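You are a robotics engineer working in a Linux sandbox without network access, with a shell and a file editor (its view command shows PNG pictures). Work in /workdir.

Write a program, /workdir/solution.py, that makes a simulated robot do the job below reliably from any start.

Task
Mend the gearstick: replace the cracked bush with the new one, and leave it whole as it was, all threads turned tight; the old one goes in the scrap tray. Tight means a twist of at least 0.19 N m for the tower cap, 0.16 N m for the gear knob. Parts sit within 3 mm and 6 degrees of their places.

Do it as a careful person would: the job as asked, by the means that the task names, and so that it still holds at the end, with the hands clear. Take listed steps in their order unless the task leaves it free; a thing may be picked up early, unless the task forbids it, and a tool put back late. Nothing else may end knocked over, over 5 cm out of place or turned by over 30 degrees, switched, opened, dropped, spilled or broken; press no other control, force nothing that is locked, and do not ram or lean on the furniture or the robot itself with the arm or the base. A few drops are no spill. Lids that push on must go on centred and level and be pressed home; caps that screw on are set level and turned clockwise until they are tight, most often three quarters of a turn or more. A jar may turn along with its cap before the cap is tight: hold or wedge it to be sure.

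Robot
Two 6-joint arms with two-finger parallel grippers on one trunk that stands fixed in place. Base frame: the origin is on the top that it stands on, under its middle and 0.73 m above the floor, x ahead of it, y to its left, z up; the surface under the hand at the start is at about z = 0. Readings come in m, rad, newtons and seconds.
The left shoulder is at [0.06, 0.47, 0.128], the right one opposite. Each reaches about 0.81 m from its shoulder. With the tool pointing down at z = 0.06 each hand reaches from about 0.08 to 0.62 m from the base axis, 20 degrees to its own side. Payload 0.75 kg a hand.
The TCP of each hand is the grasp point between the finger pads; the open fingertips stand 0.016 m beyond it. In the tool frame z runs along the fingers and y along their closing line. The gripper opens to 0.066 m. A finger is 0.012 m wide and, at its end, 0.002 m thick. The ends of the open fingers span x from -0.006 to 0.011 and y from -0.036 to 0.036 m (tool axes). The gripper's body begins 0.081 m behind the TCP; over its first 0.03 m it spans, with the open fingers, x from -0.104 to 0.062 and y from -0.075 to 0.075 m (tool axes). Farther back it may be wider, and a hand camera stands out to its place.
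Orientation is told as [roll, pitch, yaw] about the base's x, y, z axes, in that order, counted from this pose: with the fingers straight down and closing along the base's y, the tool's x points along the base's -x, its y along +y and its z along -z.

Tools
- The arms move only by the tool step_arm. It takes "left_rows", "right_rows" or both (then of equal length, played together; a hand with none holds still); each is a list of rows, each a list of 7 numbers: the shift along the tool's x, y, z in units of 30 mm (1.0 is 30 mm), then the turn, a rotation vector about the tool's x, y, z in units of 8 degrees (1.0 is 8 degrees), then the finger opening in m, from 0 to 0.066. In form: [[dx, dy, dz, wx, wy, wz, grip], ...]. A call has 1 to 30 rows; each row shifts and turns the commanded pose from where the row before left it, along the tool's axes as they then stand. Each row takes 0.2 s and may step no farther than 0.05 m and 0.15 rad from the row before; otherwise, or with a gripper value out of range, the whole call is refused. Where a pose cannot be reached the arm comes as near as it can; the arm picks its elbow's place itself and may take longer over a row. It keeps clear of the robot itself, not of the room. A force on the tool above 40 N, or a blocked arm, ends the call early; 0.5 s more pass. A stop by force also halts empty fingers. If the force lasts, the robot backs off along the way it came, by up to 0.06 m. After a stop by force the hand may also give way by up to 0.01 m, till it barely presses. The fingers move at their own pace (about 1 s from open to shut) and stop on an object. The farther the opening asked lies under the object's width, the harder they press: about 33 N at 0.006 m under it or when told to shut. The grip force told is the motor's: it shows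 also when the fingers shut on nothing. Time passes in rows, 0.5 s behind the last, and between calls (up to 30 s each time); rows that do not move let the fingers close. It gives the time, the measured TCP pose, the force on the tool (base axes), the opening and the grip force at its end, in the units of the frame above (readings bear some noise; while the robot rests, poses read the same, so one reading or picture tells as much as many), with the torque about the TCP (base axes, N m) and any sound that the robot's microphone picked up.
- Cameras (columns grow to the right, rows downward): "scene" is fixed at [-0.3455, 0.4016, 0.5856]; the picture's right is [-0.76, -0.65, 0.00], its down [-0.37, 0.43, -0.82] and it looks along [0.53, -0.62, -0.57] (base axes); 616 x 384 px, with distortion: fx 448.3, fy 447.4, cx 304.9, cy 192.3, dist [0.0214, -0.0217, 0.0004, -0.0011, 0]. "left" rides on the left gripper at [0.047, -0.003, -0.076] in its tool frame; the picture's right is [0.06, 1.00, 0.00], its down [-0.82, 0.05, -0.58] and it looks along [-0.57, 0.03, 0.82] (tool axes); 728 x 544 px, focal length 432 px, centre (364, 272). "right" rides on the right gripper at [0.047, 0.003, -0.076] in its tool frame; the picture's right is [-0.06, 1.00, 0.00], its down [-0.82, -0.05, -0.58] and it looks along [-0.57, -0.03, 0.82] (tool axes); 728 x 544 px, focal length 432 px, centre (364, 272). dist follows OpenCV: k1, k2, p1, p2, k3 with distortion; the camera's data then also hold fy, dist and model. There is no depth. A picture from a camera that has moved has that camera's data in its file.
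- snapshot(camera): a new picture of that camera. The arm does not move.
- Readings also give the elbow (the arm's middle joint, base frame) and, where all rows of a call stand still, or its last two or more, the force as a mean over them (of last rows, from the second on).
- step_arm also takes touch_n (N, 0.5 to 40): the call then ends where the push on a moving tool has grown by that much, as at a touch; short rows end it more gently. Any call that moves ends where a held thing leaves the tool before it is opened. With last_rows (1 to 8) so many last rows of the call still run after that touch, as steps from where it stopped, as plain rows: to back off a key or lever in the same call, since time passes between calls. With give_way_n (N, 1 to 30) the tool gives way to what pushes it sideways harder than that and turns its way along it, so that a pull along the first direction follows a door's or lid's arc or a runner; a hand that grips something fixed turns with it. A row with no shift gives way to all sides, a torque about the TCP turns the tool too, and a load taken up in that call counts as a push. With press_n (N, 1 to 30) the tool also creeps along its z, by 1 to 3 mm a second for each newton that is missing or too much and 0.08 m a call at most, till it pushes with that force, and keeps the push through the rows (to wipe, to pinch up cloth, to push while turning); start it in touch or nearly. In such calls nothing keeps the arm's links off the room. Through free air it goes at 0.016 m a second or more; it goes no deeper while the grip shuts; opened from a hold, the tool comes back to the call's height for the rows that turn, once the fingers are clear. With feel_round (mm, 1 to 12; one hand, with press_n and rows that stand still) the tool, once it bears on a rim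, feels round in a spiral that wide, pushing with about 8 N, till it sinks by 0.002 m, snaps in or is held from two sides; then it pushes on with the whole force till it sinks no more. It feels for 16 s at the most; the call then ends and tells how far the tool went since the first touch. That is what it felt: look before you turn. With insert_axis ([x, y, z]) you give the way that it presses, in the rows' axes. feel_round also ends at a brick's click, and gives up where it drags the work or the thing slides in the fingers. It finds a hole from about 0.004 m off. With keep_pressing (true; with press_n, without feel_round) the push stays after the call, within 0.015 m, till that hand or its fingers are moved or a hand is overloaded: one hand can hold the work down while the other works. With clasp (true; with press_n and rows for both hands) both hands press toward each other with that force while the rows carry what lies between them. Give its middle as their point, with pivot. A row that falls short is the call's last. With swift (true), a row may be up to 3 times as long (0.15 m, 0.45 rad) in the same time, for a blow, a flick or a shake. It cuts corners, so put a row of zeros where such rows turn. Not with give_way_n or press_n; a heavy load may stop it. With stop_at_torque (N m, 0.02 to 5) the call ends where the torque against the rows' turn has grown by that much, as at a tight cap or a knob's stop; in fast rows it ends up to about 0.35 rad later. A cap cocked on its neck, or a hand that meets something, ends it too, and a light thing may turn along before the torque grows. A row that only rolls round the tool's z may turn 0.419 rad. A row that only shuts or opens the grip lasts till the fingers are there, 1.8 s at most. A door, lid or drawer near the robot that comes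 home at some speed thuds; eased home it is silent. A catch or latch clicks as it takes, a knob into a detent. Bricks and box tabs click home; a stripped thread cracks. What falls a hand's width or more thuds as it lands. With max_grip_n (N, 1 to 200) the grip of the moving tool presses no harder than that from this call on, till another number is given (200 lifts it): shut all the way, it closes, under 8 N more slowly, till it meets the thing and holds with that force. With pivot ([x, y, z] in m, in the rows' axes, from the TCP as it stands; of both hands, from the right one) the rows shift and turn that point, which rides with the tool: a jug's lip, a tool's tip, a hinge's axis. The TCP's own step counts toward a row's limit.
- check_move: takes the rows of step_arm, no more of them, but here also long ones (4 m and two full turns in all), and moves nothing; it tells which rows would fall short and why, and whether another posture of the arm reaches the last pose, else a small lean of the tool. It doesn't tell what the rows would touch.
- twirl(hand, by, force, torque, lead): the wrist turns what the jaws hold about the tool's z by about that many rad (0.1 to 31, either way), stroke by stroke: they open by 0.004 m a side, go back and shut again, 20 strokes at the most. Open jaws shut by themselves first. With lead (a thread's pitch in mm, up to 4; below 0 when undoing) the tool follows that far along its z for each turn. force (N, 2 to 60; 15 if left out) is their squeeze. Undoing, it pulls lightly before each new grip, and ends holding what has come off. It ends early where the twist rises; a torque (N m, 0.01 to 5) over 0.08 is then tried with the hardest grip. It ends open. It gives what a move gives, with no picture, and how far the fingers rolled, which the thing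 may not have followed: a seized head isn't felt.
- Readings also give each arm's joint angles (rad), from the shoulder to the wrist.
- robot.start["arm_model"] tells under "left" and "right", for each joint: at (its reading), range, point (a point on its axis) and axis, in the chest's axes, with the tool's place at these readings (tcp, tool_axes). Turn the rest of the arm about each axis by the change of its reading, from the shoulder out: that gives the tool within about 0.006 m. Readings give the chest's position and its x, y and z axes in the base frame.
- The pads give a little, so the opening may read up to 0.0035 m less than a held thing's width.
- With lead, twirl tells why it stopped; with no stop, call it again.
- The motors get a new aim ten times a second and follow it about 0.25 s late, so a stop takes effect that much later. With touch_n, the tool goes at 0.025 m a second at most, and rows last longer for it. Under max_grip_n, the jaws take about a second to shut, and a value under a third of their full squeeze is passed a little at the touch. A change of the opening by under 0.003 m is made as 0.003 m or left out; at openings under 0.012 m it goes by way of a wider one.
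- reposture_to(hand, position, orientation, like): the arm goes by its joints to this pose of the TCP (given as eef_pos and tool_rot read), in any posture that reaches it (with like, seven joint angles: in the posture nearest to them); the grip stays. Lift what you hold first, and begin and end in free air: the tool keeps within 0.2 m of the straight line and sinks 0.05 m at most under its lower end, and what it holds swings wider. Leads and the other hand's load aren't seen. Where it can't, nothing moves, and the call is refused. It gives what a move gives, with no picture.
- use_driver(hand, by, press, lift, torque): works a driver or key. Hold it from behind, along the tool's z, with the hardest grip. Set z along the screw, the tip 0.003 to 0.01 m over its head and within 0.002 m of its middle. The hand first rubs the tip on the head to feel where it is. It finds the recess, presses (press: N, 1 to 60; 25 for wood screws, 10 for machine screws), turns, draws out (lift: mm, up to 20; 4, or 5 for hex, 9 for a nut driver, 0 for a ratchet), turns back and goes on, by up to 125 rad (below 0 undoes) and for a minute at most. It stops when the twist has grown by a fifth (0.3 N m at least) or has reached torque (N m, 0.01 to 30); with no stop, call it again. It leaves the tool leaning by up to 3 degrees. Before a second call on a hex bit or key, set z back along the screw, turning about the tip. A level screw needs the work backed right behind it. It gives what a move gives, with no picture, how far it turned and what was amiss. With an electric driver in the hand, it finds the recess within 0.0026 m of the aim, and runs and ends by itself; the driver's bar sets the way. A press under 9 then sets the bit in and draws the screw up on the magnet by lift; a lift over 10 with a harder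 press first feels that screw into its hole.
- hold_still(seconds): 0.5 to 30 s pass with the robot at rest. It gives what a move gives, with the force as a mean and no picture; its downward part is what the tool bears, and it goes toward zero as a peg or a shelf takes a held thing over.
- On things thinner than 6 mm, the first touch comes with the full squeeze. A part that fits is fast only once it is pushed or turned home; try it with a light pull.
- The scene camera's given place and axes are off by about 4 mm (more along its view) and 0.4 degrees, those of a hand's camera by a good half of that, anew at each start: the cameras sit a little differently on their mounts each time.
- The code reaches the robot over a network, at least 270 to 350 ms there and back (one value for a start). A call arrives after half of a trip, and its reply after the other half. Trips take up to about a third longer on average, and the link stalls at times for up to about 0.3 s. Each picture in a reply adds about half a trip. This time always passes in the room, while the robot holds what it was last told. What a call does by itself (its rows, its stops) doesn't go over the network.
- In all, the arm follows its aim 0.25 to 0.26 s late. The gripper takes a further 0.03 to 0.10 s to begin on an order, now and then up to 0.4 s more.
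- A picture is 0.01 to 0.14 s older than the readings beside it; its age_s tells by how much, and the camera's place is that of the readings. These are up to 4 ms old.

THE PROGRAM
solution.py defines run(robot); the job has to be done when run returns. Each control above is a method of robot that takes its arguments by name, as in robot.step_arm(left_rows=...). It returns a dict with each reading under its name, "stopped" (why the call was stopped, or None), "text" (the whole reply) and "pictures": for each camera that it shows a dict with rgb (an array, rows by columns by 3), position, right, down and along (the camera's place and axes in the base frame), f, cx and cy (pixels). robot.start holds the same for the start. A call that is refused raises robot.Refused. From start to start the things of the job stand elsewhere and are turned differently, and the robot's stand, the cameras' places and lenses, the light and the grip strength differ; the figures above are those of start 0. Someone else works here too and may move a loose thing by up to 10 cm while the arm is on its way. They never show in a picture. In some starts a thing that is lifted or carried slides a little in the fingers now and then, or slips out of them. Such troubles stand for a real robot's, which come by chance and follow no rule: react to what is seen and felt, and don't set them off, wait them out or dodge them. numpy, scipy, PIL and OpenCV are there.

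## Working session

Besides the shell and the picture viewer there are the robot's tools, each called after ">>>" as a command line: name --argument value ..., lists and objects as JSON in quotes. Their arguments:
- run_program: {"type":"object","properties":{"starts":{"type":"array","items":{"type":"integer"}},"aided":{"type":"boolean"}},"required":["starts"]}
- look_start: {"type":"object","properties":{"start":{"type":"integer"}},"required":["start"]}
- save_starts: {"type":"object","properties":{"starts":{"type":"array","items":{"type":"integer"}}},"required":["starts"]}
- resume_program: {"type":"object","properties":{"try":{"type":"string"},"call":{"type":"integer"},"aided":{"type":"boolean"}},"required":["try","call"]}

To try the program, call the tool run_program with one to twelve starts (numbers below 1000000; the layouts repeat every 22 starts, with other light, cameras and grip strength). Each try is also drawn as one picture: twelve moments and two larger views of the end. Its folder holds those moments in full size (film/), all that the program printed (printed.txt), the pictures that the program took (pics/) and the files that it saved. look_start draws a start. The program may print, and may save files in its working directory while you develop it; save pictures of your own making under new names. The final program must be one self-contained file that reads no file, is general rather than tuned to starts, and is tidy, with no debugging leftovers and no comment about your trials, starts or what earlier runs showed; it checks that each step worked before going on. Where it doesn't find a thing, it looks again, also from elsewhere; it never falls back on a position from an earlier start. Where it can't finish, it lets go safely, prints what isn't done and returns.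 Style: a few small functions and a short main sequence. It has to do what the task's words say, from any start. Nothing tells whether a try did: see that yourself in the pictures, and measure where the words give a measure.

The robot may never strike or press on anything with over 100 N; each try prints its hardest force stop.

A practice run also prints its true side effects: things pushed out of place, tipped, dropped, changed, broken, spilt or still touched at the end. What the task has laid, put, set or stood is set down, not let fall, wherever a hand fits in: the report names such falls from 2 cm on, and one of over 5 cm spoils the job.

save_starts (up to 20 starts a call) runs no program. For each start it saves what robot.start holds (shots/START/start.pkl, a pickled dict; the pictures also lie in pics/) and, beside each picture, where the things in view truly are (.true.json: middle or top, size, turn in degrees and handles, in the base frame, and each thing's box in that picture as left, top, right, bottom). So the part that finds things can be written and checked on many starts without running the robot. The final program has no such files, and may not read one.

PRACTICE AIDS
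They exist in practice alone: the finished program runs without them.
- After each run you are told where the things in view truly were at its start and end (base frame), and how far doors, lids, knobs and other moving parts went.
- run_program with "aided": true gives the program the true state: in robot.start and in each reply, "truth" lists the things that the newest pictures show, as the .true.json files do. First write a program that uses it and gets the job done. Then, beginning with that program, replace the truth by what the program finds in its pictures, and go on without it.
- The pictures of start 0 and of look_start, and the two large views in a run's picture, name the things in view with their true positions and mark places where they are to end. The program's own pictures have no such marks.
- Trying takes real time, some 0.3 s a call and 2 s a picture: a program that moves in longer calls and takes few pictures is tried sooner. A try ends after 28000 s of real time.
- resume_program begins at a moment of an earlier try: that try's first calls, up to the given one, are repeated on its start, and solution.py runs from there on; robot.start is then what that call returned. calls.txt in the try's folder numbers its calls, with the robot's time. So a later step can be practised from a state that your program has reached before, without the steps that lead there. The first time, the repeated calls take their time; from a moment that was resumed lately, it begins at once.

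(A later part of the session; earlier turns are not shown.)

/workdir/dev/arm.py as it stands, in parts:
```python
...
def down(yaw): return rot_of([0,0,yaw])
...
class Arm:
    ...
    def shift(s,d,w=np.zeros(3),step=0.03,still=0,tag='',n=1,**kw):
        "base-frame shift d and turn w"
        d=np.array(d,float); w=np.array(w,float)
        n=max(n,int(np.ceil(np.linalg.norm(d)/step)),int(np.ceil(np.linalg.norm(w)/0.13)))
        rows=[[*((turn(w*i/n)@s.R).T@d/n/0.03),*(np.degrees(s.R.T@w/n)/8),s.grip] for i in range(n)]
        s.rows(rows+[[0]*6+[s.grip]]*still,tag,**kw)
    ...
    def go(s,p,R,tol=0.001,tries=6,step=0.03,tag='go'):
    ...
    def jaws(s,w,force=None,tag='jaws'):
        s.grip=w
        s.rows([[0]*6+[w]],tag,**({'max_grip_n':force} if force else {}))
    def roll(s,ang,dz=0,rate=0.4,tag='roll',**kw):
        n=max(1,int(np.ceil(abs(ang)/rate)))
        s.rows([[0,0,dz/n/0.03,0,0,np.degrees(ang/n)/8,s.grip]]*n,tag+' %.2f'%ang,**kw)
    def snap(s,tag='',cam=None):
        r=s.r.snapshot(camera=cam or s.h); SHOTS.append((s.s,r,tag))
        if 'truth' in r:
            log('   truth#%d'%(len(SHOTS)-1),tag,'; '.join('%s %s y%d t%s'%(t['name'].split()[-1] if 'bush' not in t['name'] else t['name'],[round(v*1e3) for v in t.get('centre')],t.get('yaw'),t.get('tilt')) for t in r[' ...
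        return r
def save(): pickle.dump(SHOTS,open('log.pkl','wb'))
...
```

```bash
cd /workdir && cat dev/mont.py && cat dev/plate2.py && cat dev/kin.py && ls runs/012_start8 runs/012_start8/pics && cat runs/012_start8/log.txt
```

```text
import sys
from PIL import Image, ImageDraw
def mont(files,out,cols=2,rot=False,scale=1.0,crop=None):
    ims=[Image.open(f).convert('RGB') for f in files]
    if crop: ims=[i.crop(crop) for i in ims]
    if rot: ims=[i.rotate(180) for i in ims]
    ims=[i.resize((int(i.width*scale),int(i.height*scale)),Image.LANCZOS) for i in ims]
    w=max(i.width for i in ims);h=max(i.height for i in ims)
    W=Image.new('RGB',(w*cols,h*((len(ims)+cols-1)//cols)))
    for k,(i,f) in enumerate(zip(ims,files)):
        ImageDraw.Draw(i).text((3,3),'/'.join(f.split('/')[-3::2]),fill=(255,255,0))
        W.paste(i,((k%cols)*w,(k//cols)*h))
    W.save(out)
if __name__=='__main__':
    import argparse
    a=argparse.ArgumentParser();a.add_argument('files',nargs='+');a.add_argument('-o',default='/workdir/pics/m.png');a.add_argument('-c',type=int,default=2);a.add_argument('-r',action='store_true');a.add_argument('-s',type=float,default=1);a.add_argument('--crop',type=lambda s:tuple(map(int,s.split(','))))
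    a=a.parse_args();mont(a.files,a.o,a.c,a.r,a.s,a.crop)
import sys; sys.path.insert(0,'dev')
from base import *
from scipy.optimize import least_squares
from scipy.ndimage import map_coordinates, gaussian_filter
from PIL import Image
np.set_printoptions(precision=2,suppress=True,linewidth=200)
F=432.3;CX=364;CY=272
def cam_of(pic):
    C=np.array([pic['right'],pic['down'],pic['along']]).T
    return np.array(pic['position']), Rot.from_matrix(C).as_matrix()
def proj(P,c,C):
    q=(P-c)@C
    return q[...,:2]/q[...,2:]*F+[CX-.5,CY-.5]
def chroma(rgb):
    f=gaussian_filter(rgb.astype(float),(0.7,0.7,0))+4
    b,r=np.log(f[...,2]/f[...,1]), np.log(f[...,0]/f[...,1])
    return b,r
def plate_pts(rgb):
    b,r=chroma(rgb)
    g=rgb[...,1]
    tab=(r<-0.03)&(b<-0.03)&(g>50)
    b0,r0=np.median(b[tab]),np.median(r[tab])
    m=((b-b0>0.2)&(b-b0<0.6)&(r-r0<0.03)&(g>15)).astype(np.uint8)
    m=cv2.morphologyEx(m,cv2.MORPH_OPEN,np.ones((3,3)))
    n,lab,st,_=cv2.connectedComponentsWithStats(m)
    m=np.isin(lab,[k for k in range(1,n) if st[k,4]>600]).astype(np.uint8)
    cs,_=cv2.findContours(m,cv2.RETR_EXTERNAL,cv2.CHAIN_APPROX_NONE)
    pts=np.vstack([c[:,0] for c in cs]).astype(float)
    sm=gaussian_filter(m.astype(float),2)
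    gy,gx=np.gradient(sm)
    nrm=-np.stack([gx[pts[:,1].astype(int),pts[:,0].astype(int)],gy[pts[:,1].astype(int),pts[:,0].astype(int)]],1)
    nrm/=np.linalg.norm(nrm,axis=1,keepdims=True)+1e-9
    S=gaussian_filter((rgb[...,2]+4.)-np.exp(b0)*(rgb[...,1]+4.),0.7)
    t=np.arange(-4,4.01,0.25)
    L=pts[:,None]+t[None,:,None]*nrm[:,None]
    samp=lambda A,L: map_coordinates(A,[L[...,1],L[...,0]],order=1,cval=9)
    v=samp(S,L)
    o=pts+5*nrm
    ok=(abs(samp(b,o)-b0)<0.3)&(samp(r,o)-r0<0.12)&(pts>3).all(1)&(pts<[724,540]).all(1)
    d=-np.diff(v,axis=1); d=np.clip(d,0,None)**2
    off=(d*(t[1:]+t[:-1])/2).sum(1)/(d.sum(1)+1e-9)
    return (pts+off[:,None]*nrm)[ok]
def hull_dist(pts,P):
    H=P[cv2.convexHull(P.astype(np.float32),returnPoints=False)[:,0]]
    e=np.roll(H,-1,0)-H; n=np.stack([e[:,1],-e[:,0]],1); n/=np.linalg.norm(n,axis=1,keepdims=True)
    return ((pts[:,None]-H[None])*n[None]).sum(2).max(1)
def box(g,h): return np.array([[x,y,z] for x in(-.055,.055) for y in (-.075,.075) for z in (h,)])+[g[0],g[1],0]
def fit(pic,g,h=0.012):
    c,C=cam_of(pic); pts=plate_pts(pic['rgb']); B=box(g,h)
    pts=pts[abs(hull_dist(pts,proj(B,c,C)))<22]
    tcp=c+C@np.array([0,0.005,0.09])
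    def cam(x):
        D=Rot.from_rotvec(x[3:]).as_matrix(); return tcp+x[:3]+D@(c-tcp),D@C
    def res(x): return np.r_[hull_dist(pts,proj(B,*cam(x))),x[:3]/0.03,x[3:]/0.2]
    r=least_squares(res,np.zeros(6),loss='soft_l1',f_scale=5,x_scale=0.01)
    r=least_squares(res,r.x,loss='cauchy',f_scale=0.7,x_scale=0.01)
    cov=np.linalg.inv(r.jac.T@r.jac)*0.3**2*10
    return r.x,np.median(abs(r.fun[:-6])),len(pts),np.sqrt(np.diag(cov)),cam(r.x),pts
if __name__=='__main__':
  for run,g in [('005_start8',[0.13,-0.015]),('005_start0',[0.18,-0.015])]:
    log=pickle.load(open(f'runs/{run}/log.pkl','rb'))
    for k,(s,r) in enumerate(log):
        pic=r['pictures']['left']
        try: x,e,n,sd,cam,pts=fit(pic,g)
        except Exception as ex: continue
        if sd[:3].max()<0.01: print(k,s['left_eef_pos'],s['left_tool_rot'][2],'d mm',x[:3]*1e3,'deg',np.degrees(x[3:]),'err %.2f'%e,n,'sd',sd[:3]*1e3,np.degrees(sd[3:]))
import sys; sys.path.insert(0,'dev')
from base import *
from scipy.optimize import least_squares
J=[0,1,3,4,5,6]
class Kin:
    def __init__(s,model,chest=(0,0,0.128)):
        s.at=np.array(model['at'])[J]; s.pt=np.array(model['point'])[J]+chest; s.ax=np.array(model['axis'])[J]
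        s.ax/=np.linalg.norm(s.ax,axis=1,keepdims=True)
        s.tcp=np.array(model['tcp'])+chest; s.R=Rot.from_matrix(np.array(model['tool_axes']).T).as_matrix()
    def fk(s,q):
        p,R=s.tcp,s.R
        for i in range(5,-1,-1):
            D=Rot.from_rotvec(s.ax[i]*(q[i]-s.at[i])).as_matrix(); p=s.pt[i]+D@(p-s.pt[i]); R=D@R
        return p,R
    def ik(s,p,R,q0):
        def f(q):
            a,B=s.fk(q); return np.r_[a-p,0.2*Rot.from_matrix(B@R.T).as_rotvec()]
        return least_squares(f,q0).x
if __name__=='__main__':
    np.set_printoptions(precision=1,suppress=True,linewidth=200,sign=' ',floatmode='fixed')
    m,out=pickle.load(open(sys.argv[1],'rb'))
    K=Kin(m['left']); qp=None
    for h,tag,p,R,s in out:
        q=np.array(s[h+'_joint angles'])[J]; qc=K.ik(p,R,q); qm=K.ik(*pose(s,h),q)
        print(tag,(pose(s,h)[0]-p)*1e3,'q-qc',(q-qc)*1e3,'dqc',(qc-qp)*1e3 if qp is not None else '', np.array(s[h+'_ft_force'])); qp=qc
runs/012_start8:
calls.txt
film
film.png
log.pkl
log.txt
pics
printed.txt
solution.py

runs/012_start8/pics:
000_left.json
000_left.png
000_right.json
000_right.png
000_scene.json
000_scene.png
046_left.json
046_left.png
055_left.json
055_left.png
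060_left.json
060_left.png
066_left.json
066_left.png
069_left.json
069_left.png
071_left.json
071_left.png
074_left.json
074_left.png
077_left.json
077_left.png
080_left.json
080_left.png
087_left.json
087_left.png
095_left.json
095_left.png
097_left.json
097_left.png
099_left.json
099_left.png
102_left.json
102_left.png
104_left.json
104_left.png
107_left.json
107_left.png
113_left.json
113_left.png
116_left.json
116_left.png
118_left.json
118_left.png
120_left.json
120_left.png
124_left.json
124_left.png
126_left.json
126_left.png
128_left.json
128_left.png
136_left.json
136_left.png
138_left.json
138_left.png
go n=0 e=[ 1.3  0.1 -1.2] t 3.1 p [248.7  99.9 241.2] r [ -0.1  -0.1 -80.1] F [  4.7 -10.7   3.8] M [-0.08, -0.12, 0.14] w 66.0 0.1 q7 -0.30  
go n=4 e=[-0.7 -0.4 -0.3] t 9.4 p [131.7 -16.6 213.8] r [ -0.1  -0.1 -80.1] F [ 0.0  4.5 -1.7] M [0.12, 0.11, 0.04] w 66.0 0.1 q7 0.03  
go n=2 e=[0.0 0.3 0.4] t 12.2 p [131.0 -17.3 173.1] r [ -0.1  -0.1 -80.2] F [  2.8 -16.7   3.4] M [0.14, 0.02, 0.1] w 66.0 0.1 q7 0.02  
back 2.87 t 14.7 p [131.2 -16.9 172.4] r [  0.0   0.4 115.5] F [  3.0 -16.4   2.8] M [0.04, 0.05, 0.1] w 66.0 0.0 q7 -2.84  
jaws t 16.8 p [131.2 -15.7 172.4] r [ -0.1   0.3 114.9] F [ 0.7 -3.1  0.1] M [-0.29, 0.0, -0.04] w 34.5 22.5 q7 -2.85  
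roll -5.70 t 20.9 p [132.3 -15.8 173.1] r [-0.4  0.2 81.0] F [ 1.5 -5.3  1.0] M [-0.08, -0.06, -0.16] w 34.2 22.2 q7 2.84  
jaws t 23.2 p [132.0 -15.6 173.1] r [-0.3  0.2 81.0] F [-1.6  4.1 -1.8] M [-0.09, -0.09, -0.01] w 55.3 0.1 q7 2.84  
back 5.69 t 27.2 p [131.1 -14.2 174.4] r [ -0.1  -0.1 116.0] F [-0.2 -1.4 -1.1] M [0.13, 0.07, 0.07] w 55.3 0.1 q7 -2.83  
jaws t 29.2 p [131.2 -15.3 174.9] r [ -0.1   0.3 115.5] F [ 0.7 -9.8  0.4] M [0.18, 0.04, 0.13] w 35.7 22.5 q7 -2.84  
roll -5.70 t 33.1 p [133.0 -14.5 176.0] r [-0.5  0.0 81.3] F [ 2.0 -6.1 -1.0] M [0.16, -0.19, -0.11] w 35.5 21.6 q7 2.84  
jaws t 34.8 p [132.6 -14.5 176.0] r [-0.4  0.1 81.7] F [-0.6  5.0 -2.1] M [-0.11, -0.11, 0.05] w 54.5 0.0 q7 2.85  
back 5.70 t 38.7 p [132.0 -15.1 177.2] r [ -0.1   0.4 116.1] F [ 0.9 -6.5  0.0] M [0.11, 0.04, 0.09] w 54.5 0.0 q7 -2.83  
jaws t 40.5 p [131.3 -15.3 177.4] r [  0.0   0.4 115.8] F [ 0.6  1.0 -0.6] M [-0.06, 0.05, 0.13] w 36.4 23.0 q7 -2.84  
roll -5.70 t 44.3 p [132.4 -15.1 178.6] r [-0.4  0.4 81.5] F [  1.1 -10.3   2.0] M [0.1, 0.05, -0.14] w 36.4 22.9 q7 2.85  
jaws t 46.5 p [132.0 -15.1 178.7] r [-0.3  0.4 81.8] F [-1.5  6.4 -1.6] M [-0.11, -0.09, 0.07] w 55.4 0.1 q7 2.85  
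back 5.70 t 50.4 p [131.5 -14.9 179.3] r [  0.0   0.4 116.0] F [ 0.1  0.2 -1.8] M [-0.04, -0.03, 0.12] w 55.4 0.1 q7 -2.83  
jaws t 52.3 p [131.4 -14.9 179.5] r [  0.0   0.4 115.6] F [ 0.5  1.5 -0.1] M [-0.08, 0.04, 0.1] w 36.1 22.5 q7 -2.84  
roll -5.70 t 56.2 p [132.6 -14.2 180.9] r [-0.4  0.2 81.3] F [ 0.4  2.6 -0.8] M [0.1, -0.24, -0.12] w 36.1 23.2 q7 2.84  
jaws t 57.6 p [132.0 -14.4 181.1] r [-0.3  0.3 81.8] F [ 0.7 -0.3 -1.2] M [0.14, -0.11, -0.09] w 55.1 0.1 q7 2.85  
back 5.70 t 61.6 p [131.2 -14.3 181.4] r [  0.2   0.3 115.8] F [-0.7  5.9 -3.2] M [-0.02, 0.09, 0.09] w 55.1 0.0 q7 -2.84  
jaws t 63.5 p [131.2 -15.4 181.5] r [  0.2   0.6 115.4] F [ 0.3 -1.5  0.1] M [0.1, 0.1, 0.01] w 36.5 22.7 q7 -2.85  
roll -5.70 t 67.5 p [132.4 -14.4 182.5] r [-0.5  0.3 81.0] F [ 0.4  2.8 -0.6] M [-0.26, -0.25, -0.09] w 36.4 22.6 q7 2.84  
jaws t 68.8 p [131.9 -14.9 182.4] r [-0.4  0.6 81.7] F [  3.3 -11.1   2.8] M [0.15, -0.08, -0.07] w 55.4 0.2 q7 2.85  
back 5.70 t 72.7 p [131.3 -14.6 184.0] r [  0.0   0.6 116.0] F [-0.1 -2.3 -0.2] M [0.09, -0.06, 0.04] w 55.4 0.1 q7 -2.83  
jaws t 74.6 p [131.2 -15.2 183.9] r [  0.1   0.7 115.6] F [-0.4 -2.4  0.0] M [0.11, 0.06, 0.09] w 36.4 22.6 q7 -2.84  
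roll -5.70 t 78.7 p [132.2 -15.1 185.1] r [-0.5  0.7 81.4] F [ 0.2  4.5 -3.8] M [-0.26, -0.12, -0.13] w 36.4 22.2 q7 2.85  
pull t 80.2 p [132.7 -13.4 188.1] r [-0.5 -0.3 81.7] F [ -1.6  15.2 -13.4] M [-0.33, -0.29, -0.12] w 36.4 22.2 q7 2.85  
   truth#0  rod [131, -14, 96] y-88 t1; new bush [164, 94, 16] y-7 t90; gaiter [131, -14, 113] y-89 t2; cap [130, -15, 77] y-90 t0; knob [132, -13, 179] y64 t1
back t 82.3 p [132.5 -15.5 185.4] r [-0.4  0.3 81.7] F [  1.9 -12.9   5.5] M [0.23, -0.04, -0.07] w 36.4 21.9 q7 2.85  
jaws t 84.4 p [132.1 -15.3 185.4] r [-0.3  0.4 81.7] F [-1.2  7.2 -2.6] M [-0.13, -0.08, 0.02] w 55.4 0.0 q7 2.85  
back 5.70 t 88.3 p [131.8 -15.2 184.1] r [  0.0   0.4 116.0] F [ 0.5 -2.7 -0.2] M [-0.06, 0.01, 0.1] w 55.4 0.1 q7 -2.83  
jaws t 90.2 p [131.8 -15.2 184.2] r [  0.0   0.4 115.6] F [ 1.0 -3.4 -0.1] M [-0.07, 0.02, 0.12] w 36.1 22.5 q7 -2.84  
roll -5.70 t 94.1 p [132.1 -15.4 185.1] r [-0.3  0.5 81.2] F [ 2.3 -9.3  1.9] M [0.1, 0.08, -0.09] w 36.1 21.8 q7 2.84  
pull t 95.6 p [131.9 -13.1 189.3] r [-0.2  0.0 81.6] F [-0.4  5.5 -5.9] M [-0.09, 0.05, -0.08] w 36.1 22.6 q7 2.85  
   truth#1  rod [130, -15, 93] y-88 t0; new bush [164, 94, 16] y-7 t90; gaiter [130, -15, 113] y-89 t0; cap [130, -15, 77] y-90 t0; knob [131, -13, 182] y29 t1
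pull2 t 97.8 p [131.5 -13.7 200.1] r [-0.3  0.4 81.6] F [-1.1  8.7 -6.1] M [-0.13, 0.06, -0.11] w 36.1 22.0 q7 2.85  
up t 99.2 p [131.4 -12.2 226.1] r [-0.5  0.9 81.6] F [-2.4 15.4 -7.9] M [-0.1, 0.04, -0.12] w 36.1 21.9 q7 2.85  
roll 2.85 t 101.7 p [131.4 -13.7 225.7] r [  0.1  -0.9 -80.8] F [-0.5  1.3 -0.8] M [0.13, 0.02, 0.08] w 36.1 21.9 q7 0.01  
   truth#2 held rod [130, -15, 93] y-88 t0; new bush [164, 94, 16] y-7 t90; gaiter [130, -15, 113] y-89 t0; cap [130, -15, 77] y-90 t0; knob [131, -13, 218] y-133 t2
go n=0 e=[-2.1  4.6  5.0] t 104.8 p [262.1 115.4 220.7] r [ -0.6   0.2 -90.3] F [ 5.4 -8.4  1.1] M [-0.04, 0.0, 0.14] w 36.1 22.3 q7 -0.53  
go n=2 e=[ 0.5 -0.9  2.7] t 110.0 p [259.5 120.9  34.3] r [ -0.1   0.2 -90.0] F [ 6.0 -8.6 -3.4] M [-0.12, 0.0, 0.1] w 36.1 22.0 q7 -0.52  
   truth#3 low rod [130, -15, 93] y-88 t0; new bush [164, 94, 16] y-7 t90; gaiter [130, -15, 113] y-89 t0; cap [130, -15, 77] y-90 t0; knob [259, 121, 26] y-141 t1
touch t 112.9 p [260.1 119.3  28.1] r [  0.5  -0.8 -90.0] F [-0.3 -1.3 -1.1] M [-0.07, -0.19, 0.0] w 36.1 22.1 q7 -0.52 stopped in row 7 (left hand): the force on the tool changed by as much as was asked; the commanded pose now lies on the row's line, as far along as the tool got 
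   truth#4 down rod [130, -15, 93] y-88 t0; new bush [164, 94, 16] y-7 t90; gaiter [130, -15, 113] y-89 t0; cap [130, -15, 77] y-90 t0; knob [259, 119, 19] y-141 t1
jaws t 114.9 p [259.9 120.2  28.2] r [  0.5  -0.6 -90.0] F [ 3.1 -5.9 -0.8] M [-0.14, 0.02, -0.07] w 66.0 0.1 q7 -0.52  
   truth#5 open rod [130, -15, 93] y-88 t0; new bush [164, 94, 16] y-7 t90; gaiter [130, -15, 113] y-89 t0; cap [130, -15, 77] y-90 t0; knob [259, 119, 19] y-141 t0
go n=0 e=[ 3.4 -5.1  6.2] t 117.0 p [256.6 125.1  73.8] r [ -0.6   1.1 -90.3] F [ 0.3  0.9 -5.9] M [-0.06, -0.12, 0.03] w 66.0 0.1 q7 -0.52  
   truth#6 above rod [130, -15, 93] y-88 t0; new bush [164, 94, 16] y-7 t90; gaiter [130, -15, 113] y-89 t0; cap [130, -15, 77] y-90 t0; knob [259, 119, 19] y-141 t0
go n=0 e=[-0.6  3.6  0.1] t 119.6 p [260.6 116.4 209.9] r [ -0.1   0.0 -90.2] F [-1.4  0.0 -5.6] M [-0.03, -0.15, -0.08] w 66.0 0.0 q7 -0.52  
go n=0 e=[-0.8 -1.6 -4.4] t 121.7 p [131.8  74.6 202.9] r [  0.7  -0.5 -89.8] F [-0.7  7.6 -2.6] M [-0.13, 0.1, -0.11] w 66.0 0.1 q7 -0.17  
   truth#7 look rod [130, -15, 93] y-88 t0; new bush [164, 94, 16] y-7 t90; gaiter [130, -15, 113] y-89 t0; cap [130, -15, 77] y-90 t0; knob [259, 119, 19] y-141 t0
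go n=0 e=[-0.3  0.2  5.6] t 123.8 p [131.3  32.8 192.9] r [  0.2   0.8 -89.7] F [-1.7 12.4 -5.5] M [-0.11, -0.09, -0.06] w 66.0 0.0 q7 -0.15  
   truth#8 look rod [130, -15, 93] y-88 t0; new bush [164, 94, 16] y-7 t90; gaiter [130, -15, 113] y-89 t0; cap [130, -15, 77] y-90 t0; knob [259, 119, 19] y-141 t0
go n=5 e=[0.3 0.6 0.6] t 131.3 p [130.7 -17.6 187.9] r [  0.0  -0.2 -90.2] F [-0.2  6.2 -1.0] M [0.06, 0.06, -0.02] w 66.0 0.0 q7 -0.15  
   truth#9 over rod [130, -15, 93] y-88 t0; new bush [164, 94, 16] y-7 t90; gaiter [130, -15, 113] y-89 t0; cap [130, -15, 77] y-90 t0; knob [259, 119, 19] y-141 t0
go n=5 e=[ 1.3  0.3 -0.2] t 140.2 p [129.7 -17.3 110.7] r [  0.0   0.1 -90.2] F [  1.4 -14.1  -0.8] M [-0.1, 0.05, 0.1] w 66.0 0.0 q7 -0.15  
   truth#10 at gaiter rod [130, -15, 93] y-88 t0; new bush [164, 94, 16] y-7 t90; gaiter [130, -15, 113] y-89 t0; cap [130, -15, 77] y-90 t0; knob [259, 119, 19] y-141 t0
jaws t 143.2 p [131.3 -15.6 111.1] r [ -0.1  -0.1 -90.3] F [ 1.1 -7.9 -0.9] M [-0.07, 0.0, 0.03] w 43.3 12.4 q7 -0.15  
   truth#11 gaiter held rod [130, -15, 93] y-88 t0; new bush [164, 94, 16] y-7 t90; gaiter [130, -15, 113] y-89 t0; cap [130, -15, 77] y-90 t0; knob [259, 119, 19] y-141 t0
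pull t 145.3 p [131.1 -15.2 113.1] r [ -0.1   0.2 -90.3] F [-0.5 -0.5 -9.3] M [-0.28, -0.06, 0.02] w 43.3 12.4 q7 -0.15  
   truth#12  rod [130, -15, 93] y-88 t0; new bush [164, 94, 16] y-7 t90; gaiter [130, -15, 116] y-89 t1; cap [130, -15, 77] y-90 t0; knob [259, 119, 19] y-141 t0
pull t 147.4 p [130.5 -12.1 119.2] r [ -0.3   1.0 -90.3] F [-1.1 -0.3 -7.5] M [-0.19, 0.04, 0.06] w 43.3 12.7 q7 -0.15  
   truth#13  rod [130, -14, 93] y-89 t1; new bush [164, 94, 16] y-7 t90; gaiter [129, -12, 121] y-89 t5; cap [130, -15, 77] y-90 t0; knob [259, 119, 19] y-141 t0
pull t 149.4 p [130.6 -10.9 122.4] r [ -0.3   1.4 -90.3] F [ -1.5   6.1 -17.4] M [-0.28, 0.0, 0.08] w 43.3 12.8 q7 -0.15  
   truth#14  rod [130, -14, 96] y-89 t1; new bush [164, 94, 16] y-7 t90; gaiter [130, -12, 124] y-89 t5; cap [130, -15, 77] y-90 t0; knob [259, 119, 19] y-141 t0
go n=0 e=[ -0.8   0.7 -19.2] t 152.8 p [131.8 -17.7 217.7] r [  0.3  -1.9 -90.0] F [-1.6 13.2 -7.0] M [-0.12, 0.0, -0.15] w 43.0 16.3 q7 -0.15  
roll -0.15 t 153.9 p [131.9 -18.9 218.6] r [  0.1  -2.3 -81.5] F [-0.5  2.6 -1.8] M [0.1, 0.09, -0.12] w 43.0 16.2 q7 0.00  
   truth#15 held rod [130, -15, 93] y-90 t0; new bush [164, 94, 16] y-7 t90; spring [130, -15, 82] y-90 t0; gaiter [132, -20, 219] y-80 t1; cap [130, -15, 77] y-90 t0; knob [259, 119, 19] y-141 t0
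go n=0 e=[-1.9 -0.5  6.5] t 156.6 p [261.9  40.5 212.1] r [ -0.7   0.8 -89.5] F [-0.9 -0.3 -2.7] M [-0.1, -0.12, 0.13] w 43.0 15.7 q7 -0.43  
go n=2 e=[ 0.1 -2.1  3.2] t 161.7 p [259.9  42.1  26.8] r [ -0.2   0.7 -89.5] F [ 2.5 -6.9 -4.2] M [-0.12, 0.01, -0.07] w 43.0 15.9 q7 -0.43  
   truth#16 low rod [130, -15, 93] y-90 t0; new bush [164, 94, 16] y-7 t90; gaiter [259, 41, 26] y-87 t2; cap [130, -15, 77] y-90 t0; knob [259, 119, 19] y-141 t0
touch t 164.9 p [261.6  39.1  20.0] r [  0.5  -0.7 -89.4] F [ 0.4 -0.3  0.1] M [-0.11, -0.11, -0.01] w 43.0 15.7 q7 -0.42 stopped in row 8 (left hand): the force on the tool changed by as much as was asked; the commanded pose now lies on the row's line, as far along as the tool got 
   truth#17 down rod [130, -15, 93] y-90 t0; new bush [164, 94, 16] y-7 t90; gaiter [260, 38, 19] y-87 t1; cap [130, -15, 77] y-90 t0; knob [259, 119, 19] y-141 t0
jaws t 166.8 p [260.9  40.0  19.7] r [  0.3  -0.5 -89.3] F [ 3.1 -6.4  0.1] M [0.02, -0.08, 0.0] w 66.0 0.0 q7 -0.42  
   truth#18 open rod [130, -15, 93] y-90 t0; new bush [164, 94, 16] y-7 t90; gaiter [261, 38, 19] y-87 t0; cap [130, -15, 77] y-90 t0; knob [259, 119, 19] y-141 t0
go n=0 e=[ 0.6 -2.5  8.4] t 169.1 p [259.4  42.5  71.6] r [ -0.4   1.1 -90.1] F [-1.0  1.0 -4.2] M [-0.08, -0.09, 0.08] w 66.0 0.1 q7 -0.44  
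   truth#19 above rod [130, -15, 93] y-90 t0; new bush [164, 94, 16] y-7 t90; gaiter [261, 38, 19] y-87 t0; cap [130, -15, 77] y-90 t0; knob [259, 119, 19] y-141 t0
go n=0 e=[ 0.5 -1.6  0.8] t 171.8 p [259.5  41.6 209.2] r [  0.0   0.2 -90.1] F [ 0.5  1.7 -5.7] M [-0.14, -0.01, -0.13] w 66.0 0.0 q7 -0.44  
go n=0 e=[ 2.3  3.9 -5.3] t 173.9 p [128.7  69.1 203.8] r [  0.5  -0.8 -90.4] F [  2.4 -12.2   2.7] M [0.08, 0.1, -0.14] w 66.0 0.0 q7 -0.17  
   truth#20 look rod [130, -15, 93] y-90 t0; new bush [164, 94, 16] y-7 t90; gaiter [261, 38, 19] y-87 t0; cap [130, -15, 77] y-90 t0; knob [259, 119, 19] y-141 t0
go n=0 e=[-2.1 -1.2  2.5] t 176.1 p [133.1  34.2 196.0] r [  0.1   0.4 -89.9] F [ 0.8 11.9 -4.9] M [-0.08, -0.12, -0.09] w 66.0 0.0 q7 -0.16  
   truth#21 look rod [130, -15, 93] y-90 t0; new bush [164, 94, 16] y-7 t90; gaiter [261, 38, 19] y-87 t0; cap [130, -15, 77] y-90 t0; knob [259, 119, 19] y-141 t0
go n=1 e=[0.4 0.7 0.6] t 178.3 p [130.6 -17.7 187.9] r [  0.1   0.1 -89.9] F [-3.0 14.2 -5.6] M [-0.09, -0.04, -0.07] w 66.0 0.1 q7 -0.14  
   truth#22 over rod [130, -15, 93] y-90 t0; new bush [164, 94, 16] y-7 t90; spring [130, -15, 82] y-90 t0; gaiter [261, 38, 19] y-87 t0; cap [130, -15, 77] y-90 t0; knob [259, 119, 19] y-141 t0
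go n=5 e=[ 0.4 -1.1 -2.0] t 187.2 p [130.6 -15.9 100.5] r [ -0.3  -0.3 -89.6] F [-1.0 10.7 -1.2] M [-0.1, -0.11, -0.1] w 66.0 0.1 q7 -0.14  
   truth#23 at cap rod [130, -15, 93] y-90 t0; new bush [164, 94, 16] y-7 t90; spring [130, -15, 82] y-90 t0; gaiter [261, 38, 19] y-87 t0; cap [130, -15, 77] y-90 t0; knob [259, 119, 19] y-141 t0
touch t 190.3 p [131.7 -19.6  83.5] r [ -0.2  -0.9 -89.5] F [-0.4 -2.2  3.3] M [0.11, -0.03, -0.08] w 66.0 0.0 q7 -0.14  
   truth#24 at cap rod [130, -15, 93] y-90 t0; new bush [164, 94, 16] y-7 t90; spring [130, -15, 82] y-90 t0; gaiter [261, 38, 19] y-87 t0; cap [130, -15, 77] y-90 t0; knob [259, 119, 19] y-141 t0
```

```bash
cd /workdir && P=runs/012_start8/pics; python3 dev/mont.py -r -c 3 -s 0.8 $P/060_left.png $P/069_left.png $P/074_left.png $P/077_left.png $P/080_left.png $P/087_left.png -o pics/m1.png;  python3 dev/mont.py -r -c 3 -s 0.8 $P/095_left.png $P/107_left.png $P/120_left.png $P/124_left.png $P/128_left.png $P/136_left.png -o pics/m2.png
```

```text
(no output)
```

View /workdir/pics/m1.png

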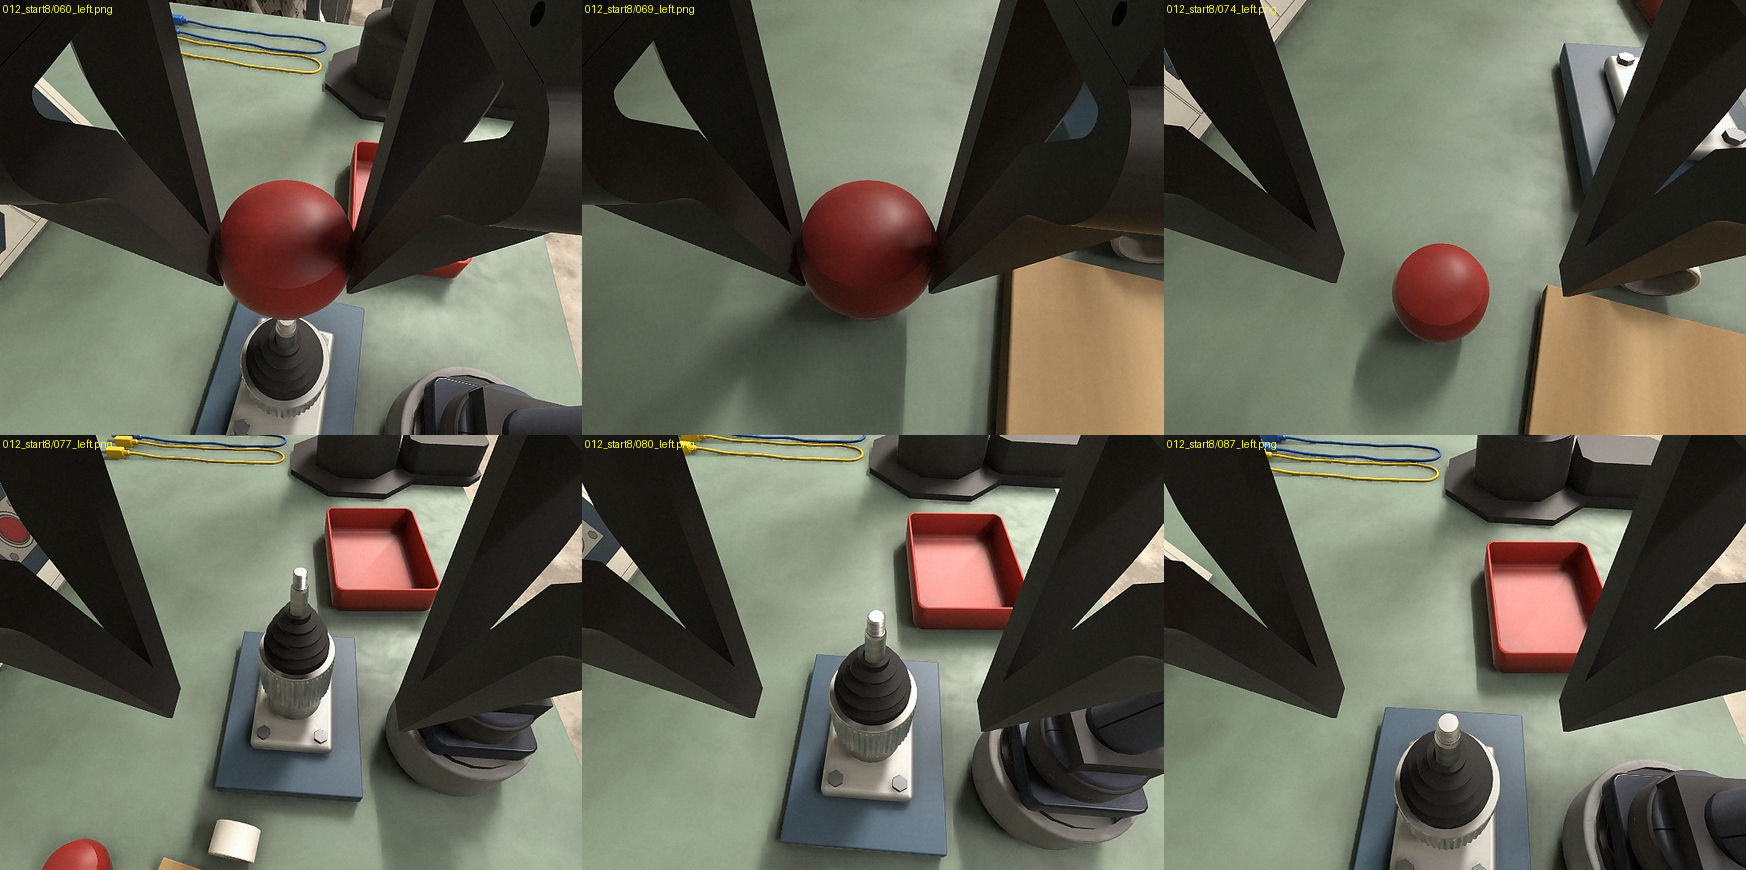

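View /workdir/pics/m2.png

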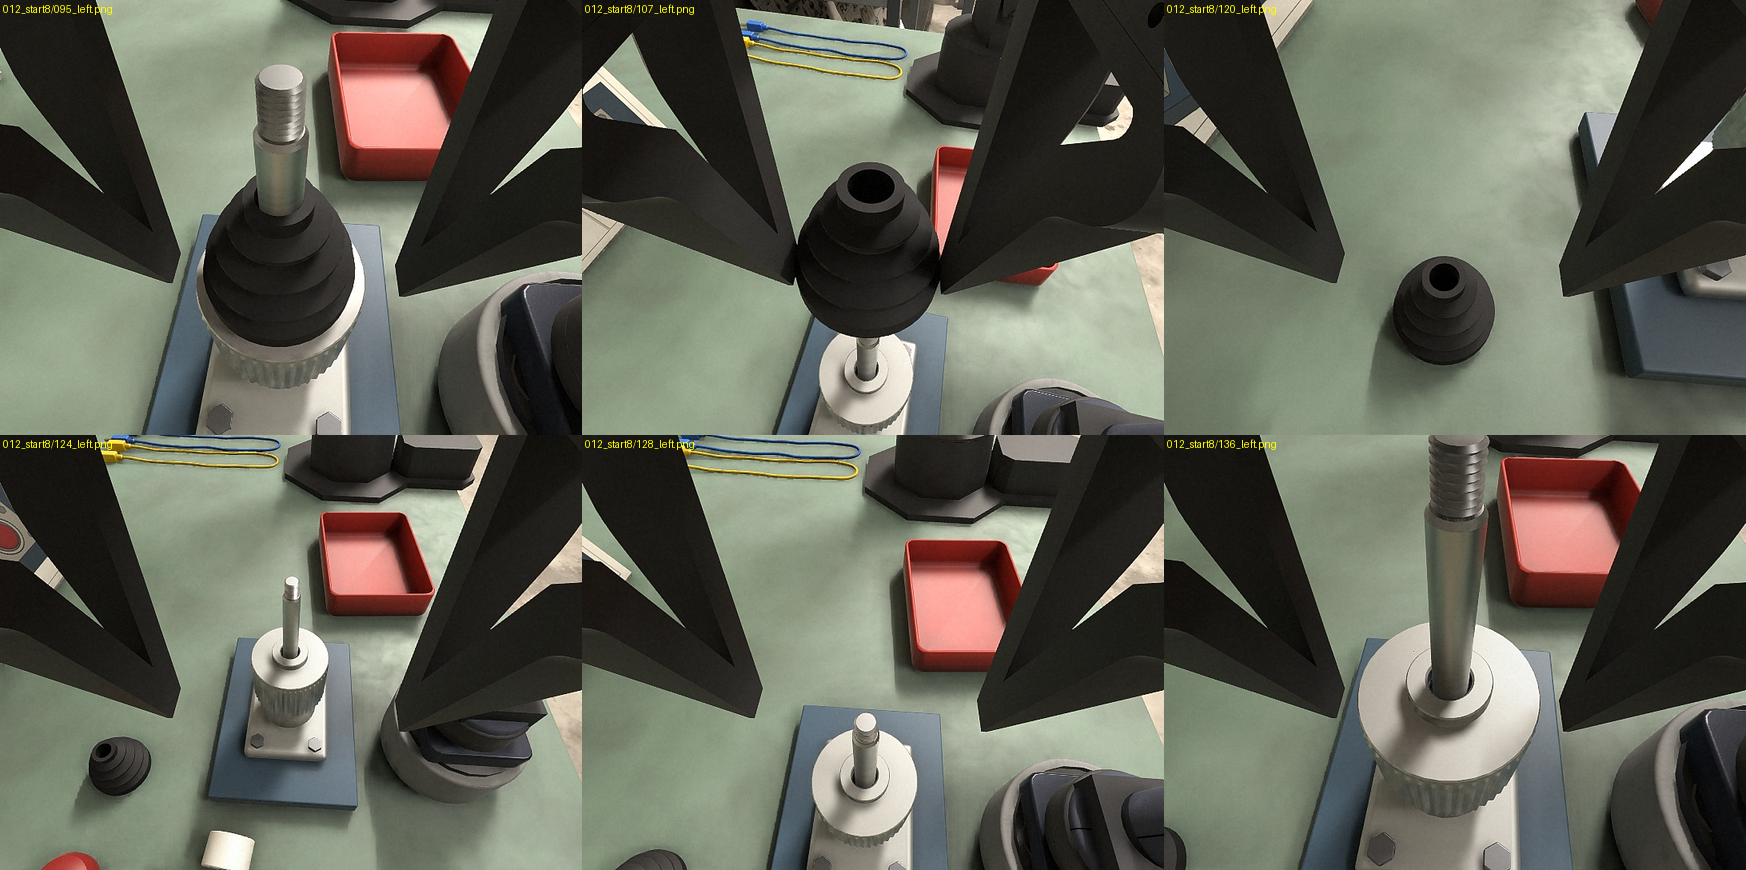

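```bash
cd /workdir && tail -8 runs/012_start8/calls.txt | cut -c1-200; cat dev/L; python3 -c "
import pickle
s=pickle.load(open('shots/8/start.pkl','rb'))
print(s.keys()); print(s['arm_model']['left'])
s=pickle.load(open('shots/3/start.pkl','rb'))
print(s['arm_model']['left']); print(s['text'])
"; cat runs/012_start8/printed.txt | head -30
```

```text
103 181.9 s step_arm
104 183.2 s step_arm
105 184.5 s step_arm
106 185.8 s step_arm
107 187.2 s step_arm
108 187.5 s snapshot
109 190.3 s step_arm
110 190.6 s snapshot
#!/bin/bash
# print the last run's log
d=$(ls -d /workdir/runs/* | tail -1); [ -n "$1" ] && d=$(ls -d /workdir/runs/$1* | tail -1)
sed -e 's/, /,/g; s/  */ /g; s/\[ /[/g; s/ y-90 t0//g; s/new bush \[164,94,16\] y-7 t90; //' $d/log.txt
dict_keys(['stopped', 'text', 'clock', 'left_eef_pos', 'left_tool_rot', 'left_ft_force', 'left_moment', 'left_width', 'left_finger_force', 'left_joint angles', 'left_elbow', 'right_eef_pos', 'right_tool_rot', 'right_ft_force', 'right_moment', 'right_width', 'right_finger_force', 'right_joint angles', 'right_elbow', 'chest position', 'chest axes', 'pictures', 'arm_model'])
{'at': [1.12539, 0.84177, 0.0, 0.27332, 0.0007, 2.04989, 1.11666], 'range': [[-3.05433, 3.05433], [-1.81514, 1.22173], [0.0, 0.0], [0.03491, 3.10669], [-3.05433, 3.05433], [-1.8326, 2.19911], [-3.05433, 3.05433]], 'point': [[0.06, 0.47, -0.048], [0.06, 0.47, 0.0], [0.06, 0.47, 0.0], [0.1735, 0.2323, 0.1555], [0.2509, 0.0702, 0.2435], [0.2896, -0.0108, 0.2875], [0.2885, -0.0086, 0.1828]], 'axis': [[0.0, 0.0, -1.0], [0.9024, 0.4309, 0.0], [0.0, 0.0, 0.0], [0.9024, 0.4309, 0.0], [-0.3869, 0.8103, -0.4401], [0.9026, 0.4306, -0.0007], [0.0107, -0.0208, 0.9997]], 'slides': [False, False, False, False, False, False, False], 'tcp': [0.2875, -0.0066, 0.0878], 'tool_axes':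 [[-0.9999, 0.0081, 0.01], [0.0083, 0.9998, 0.0207], [-0.0099, 0.0208, -0.9997]]}
{'at': [0.90897, 0.30665, 0.0, 1.19328, 0.00122, 1.66417, 0.90216], 'range': [[-3.05433, 3.05433], [-1.81514, 1.22173], [0.0, 0.0], [0.03491, 3.10669], [-3.05433, 3.05433], [-1.8326, 2.19911], [-3.05433, 3.05433]], 'point': [[0.06, 0.47, -0.048], [0.06, 0.47, 0.0], [0.06, 0.47, 0.0], [0.1506, 0.3538, 0.2681], [0.2732, 0.1964, 0.2822], [0.3345, 0.1177, 0.2893], [0.3329, 0.1195, 0.1845]], 'axis': [[0.0, 0.0, -1.0], [0.7889, 0.6146, 0.0], [0.0, 0.0, 0.0], [0.7889, 0.6146, 0.0], [-0.613, 0.7869, -0.0707], [0.7889, 0.6145, -0.0013], [0.0149, -0.0171, 0.9997]], 'slides': [False, False, False, False, False, False, False], 'tcp': [0.3316, 0.1211, 0.0896], 'tool_axes': [[-0.9999, 0.0059, 0.0142], [0.0061, 0.9998, 0.017], [-0.0141, 0.0171, -0.9998]]}
clock: 0.0
left_eef_pos: [0.3316, 0.1212, 0.2175]
left_tool_rot: [0.017, 0.014, -0.005]
left_ft_force: [-0.3, -0.4, 0.3]
left_moment: [0.0, 0.02, -0.02]
left_width: 0.0661
left_finger_force: 0.0
left_joint angles: [0.909, 0.307, 0.0, 1.194, 0.002, 1.665, 0.902]
left_elbow: [0.151, 0.354, 0.3961]
right_eef_pos: [0.3251, -0.1345, 0.2172]
right_tool_rot: [-0.018, 0.016, 0.007]
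right_ft_force: [0.5, 1.1, 0.5]
right_moment: [-0.04, 0.01, -0.01]
right_width: 0.0661
right_finger_force: 0.1
right_joint angles: [0.902, 0.251, 0.0, 1.276, 0.002, 1.639, 0.894]
right_elbow: [0.1419, -0.3662, 0.4038]
chest position: [-0.0001, 0.0001, 0.1278]
chest axes: [[1.0, 0.0, 0.0], [0.0, 1.0, 0.0], [0.0, 0.0, 1.0]]
```

```bash
cd /workdir && python3 - <<'E'
import pickle
s=pickle.load(open('shots/8/start.pkl','rb'))
open('dev/model8.py','w').write('MODEL=%r\n'%s['arm_model'])
E
cat > dev/ex2.py <<'E'
def run(robot):
    robot.start=dict(robot.start)
    r=robot.hold_still(seconds=0.5); robot.start.update(r)
    a=Arm(robot,'left')
    g=np.array([0.13,-0.015,0])+[0.001,-0.001,-0.0015]
    Y=down(-1.57)
    a.go(g+[0,0,0.085],Y)
    a.snap()
    for k in range(7):
        a.roll(a.q[5]+2.85,tag='back')
        a.jaws(0,25)
        a.roll(-2.85,-0.001)
        a.snap()
        a.roll(-2.85,-0.001)
        a.snap()
        z0=a.p[2]
        a.shift([0,0,0.008],n=3,tag='pull')
        a.snap()
        if a.p[2]-z0>0.004:
            a.shift([0,0,0.008],n=3,tag='pull2')
            a.snap()
            if a.p[2]-z0>0.011: break
            a.shift([0,0,-0.008],n=3,tag='back')
        a.shift([0,0,-0.008],n=3,tag='back')
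        a.jaws(0.066)
    save()
E
cat dev/arm.py dev/model8.py dev/ex2.py > solution.py
```

```text
(no output)
```

>>> resume_program --try "012_start8" --call 110 --aided true

```text
start 8: the program ran to its end; ended at 319 s after 77 calls; force stops 0; side effects: none; picture: runs/013_start8/film.png
truly, at the start (base frame, m): gearstick middle [0.13, -0.015, 0.031], turned -90.0 degrees; gear lever rod middle [0.13, -0.015, 0.093], turned -90.0 degrees; new bush middle [0.164, 0.094, 0.016], turned -7.0 degrees; lever gaiter middle [0.13, -0.015, 0.113], turned -90.0 degrees; tower cap middle [0.13, -0.015, 0.077], turned -90.0 degrees; gear knob middle [0.13, -0.015, 0.169], turned -90.0 degrees; scrap tray top [0.047, -0.214, 0.004], turned 95.0 degrees; yellow plug middle [0.459, -0.46, 0.007], turned 90.0 degrees; yellow plug middle [0.459, -0.5, 0.007], turned 90.0 degrees; gearstick leaflet middle [0.506, -0.032, 0.133], turned -93.0 degrees; blue plug middle [0.459, -0.52, 0.007], turned 90.0 degrees; yellow test lead middle [0.303, -0.48, 0.003]; blue plug middle [0.459, -0.56, 0.007], turned 90.0 degrees; blue test lead middle [0.303, -0.54, 0.003]; spare parts board middle [0.133, 0.223, 0.005], turned -101.0 degrees; scrap tray middle [0.047, -0.214, 0.018], turned -85.0 degrees
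truly, at the end (base frame, m): gearstick middle [0.129, -0.013, 0.031], turned -90.0 degrees; gear lever rod middle [0.129, -0.013, 0.093], turned -90.0 degrees; new bush middle [0.164, 0.094, 0.016], turned -7.0 degrees; lever gaiter middle [0.261, 0.038, 0.019], turned -87.0 degrees; tower cap middle [0.129, -0.013, 0.083], turned 27.0 degrees; gear knob middle [0.259, 0.119, 0.019], turned -141.0 degrees; scrap tray top [0.047, -0.214, 0.004], turned 95.0 degrees; yellow plug middle [0.459, -0.46, 0.007], turned 90.0 degrees; scrap tray middle [0.047, -0.214, 0.018], turned -85.0 degrees; yellow plug middle [0.459, -0.5, 0.007], turned 90.0 degrees; blue plug middle [0.459, -0.52, 0.007], turned 90.0 degrees; spare parts board middle [0.133, 0.223, 0.005], turned -101.0 degrees; yellow test lead middle [0.303, -0.48, 0.003]; blue plug middle [0.459, -0.56, 0.007], turned 90.0 degrees; blue test lead middle [0.303, -0.54, 0.003]; gearstick leaflet middle [0.506, -0.032, 0.133], turned -93.0 degrees
```

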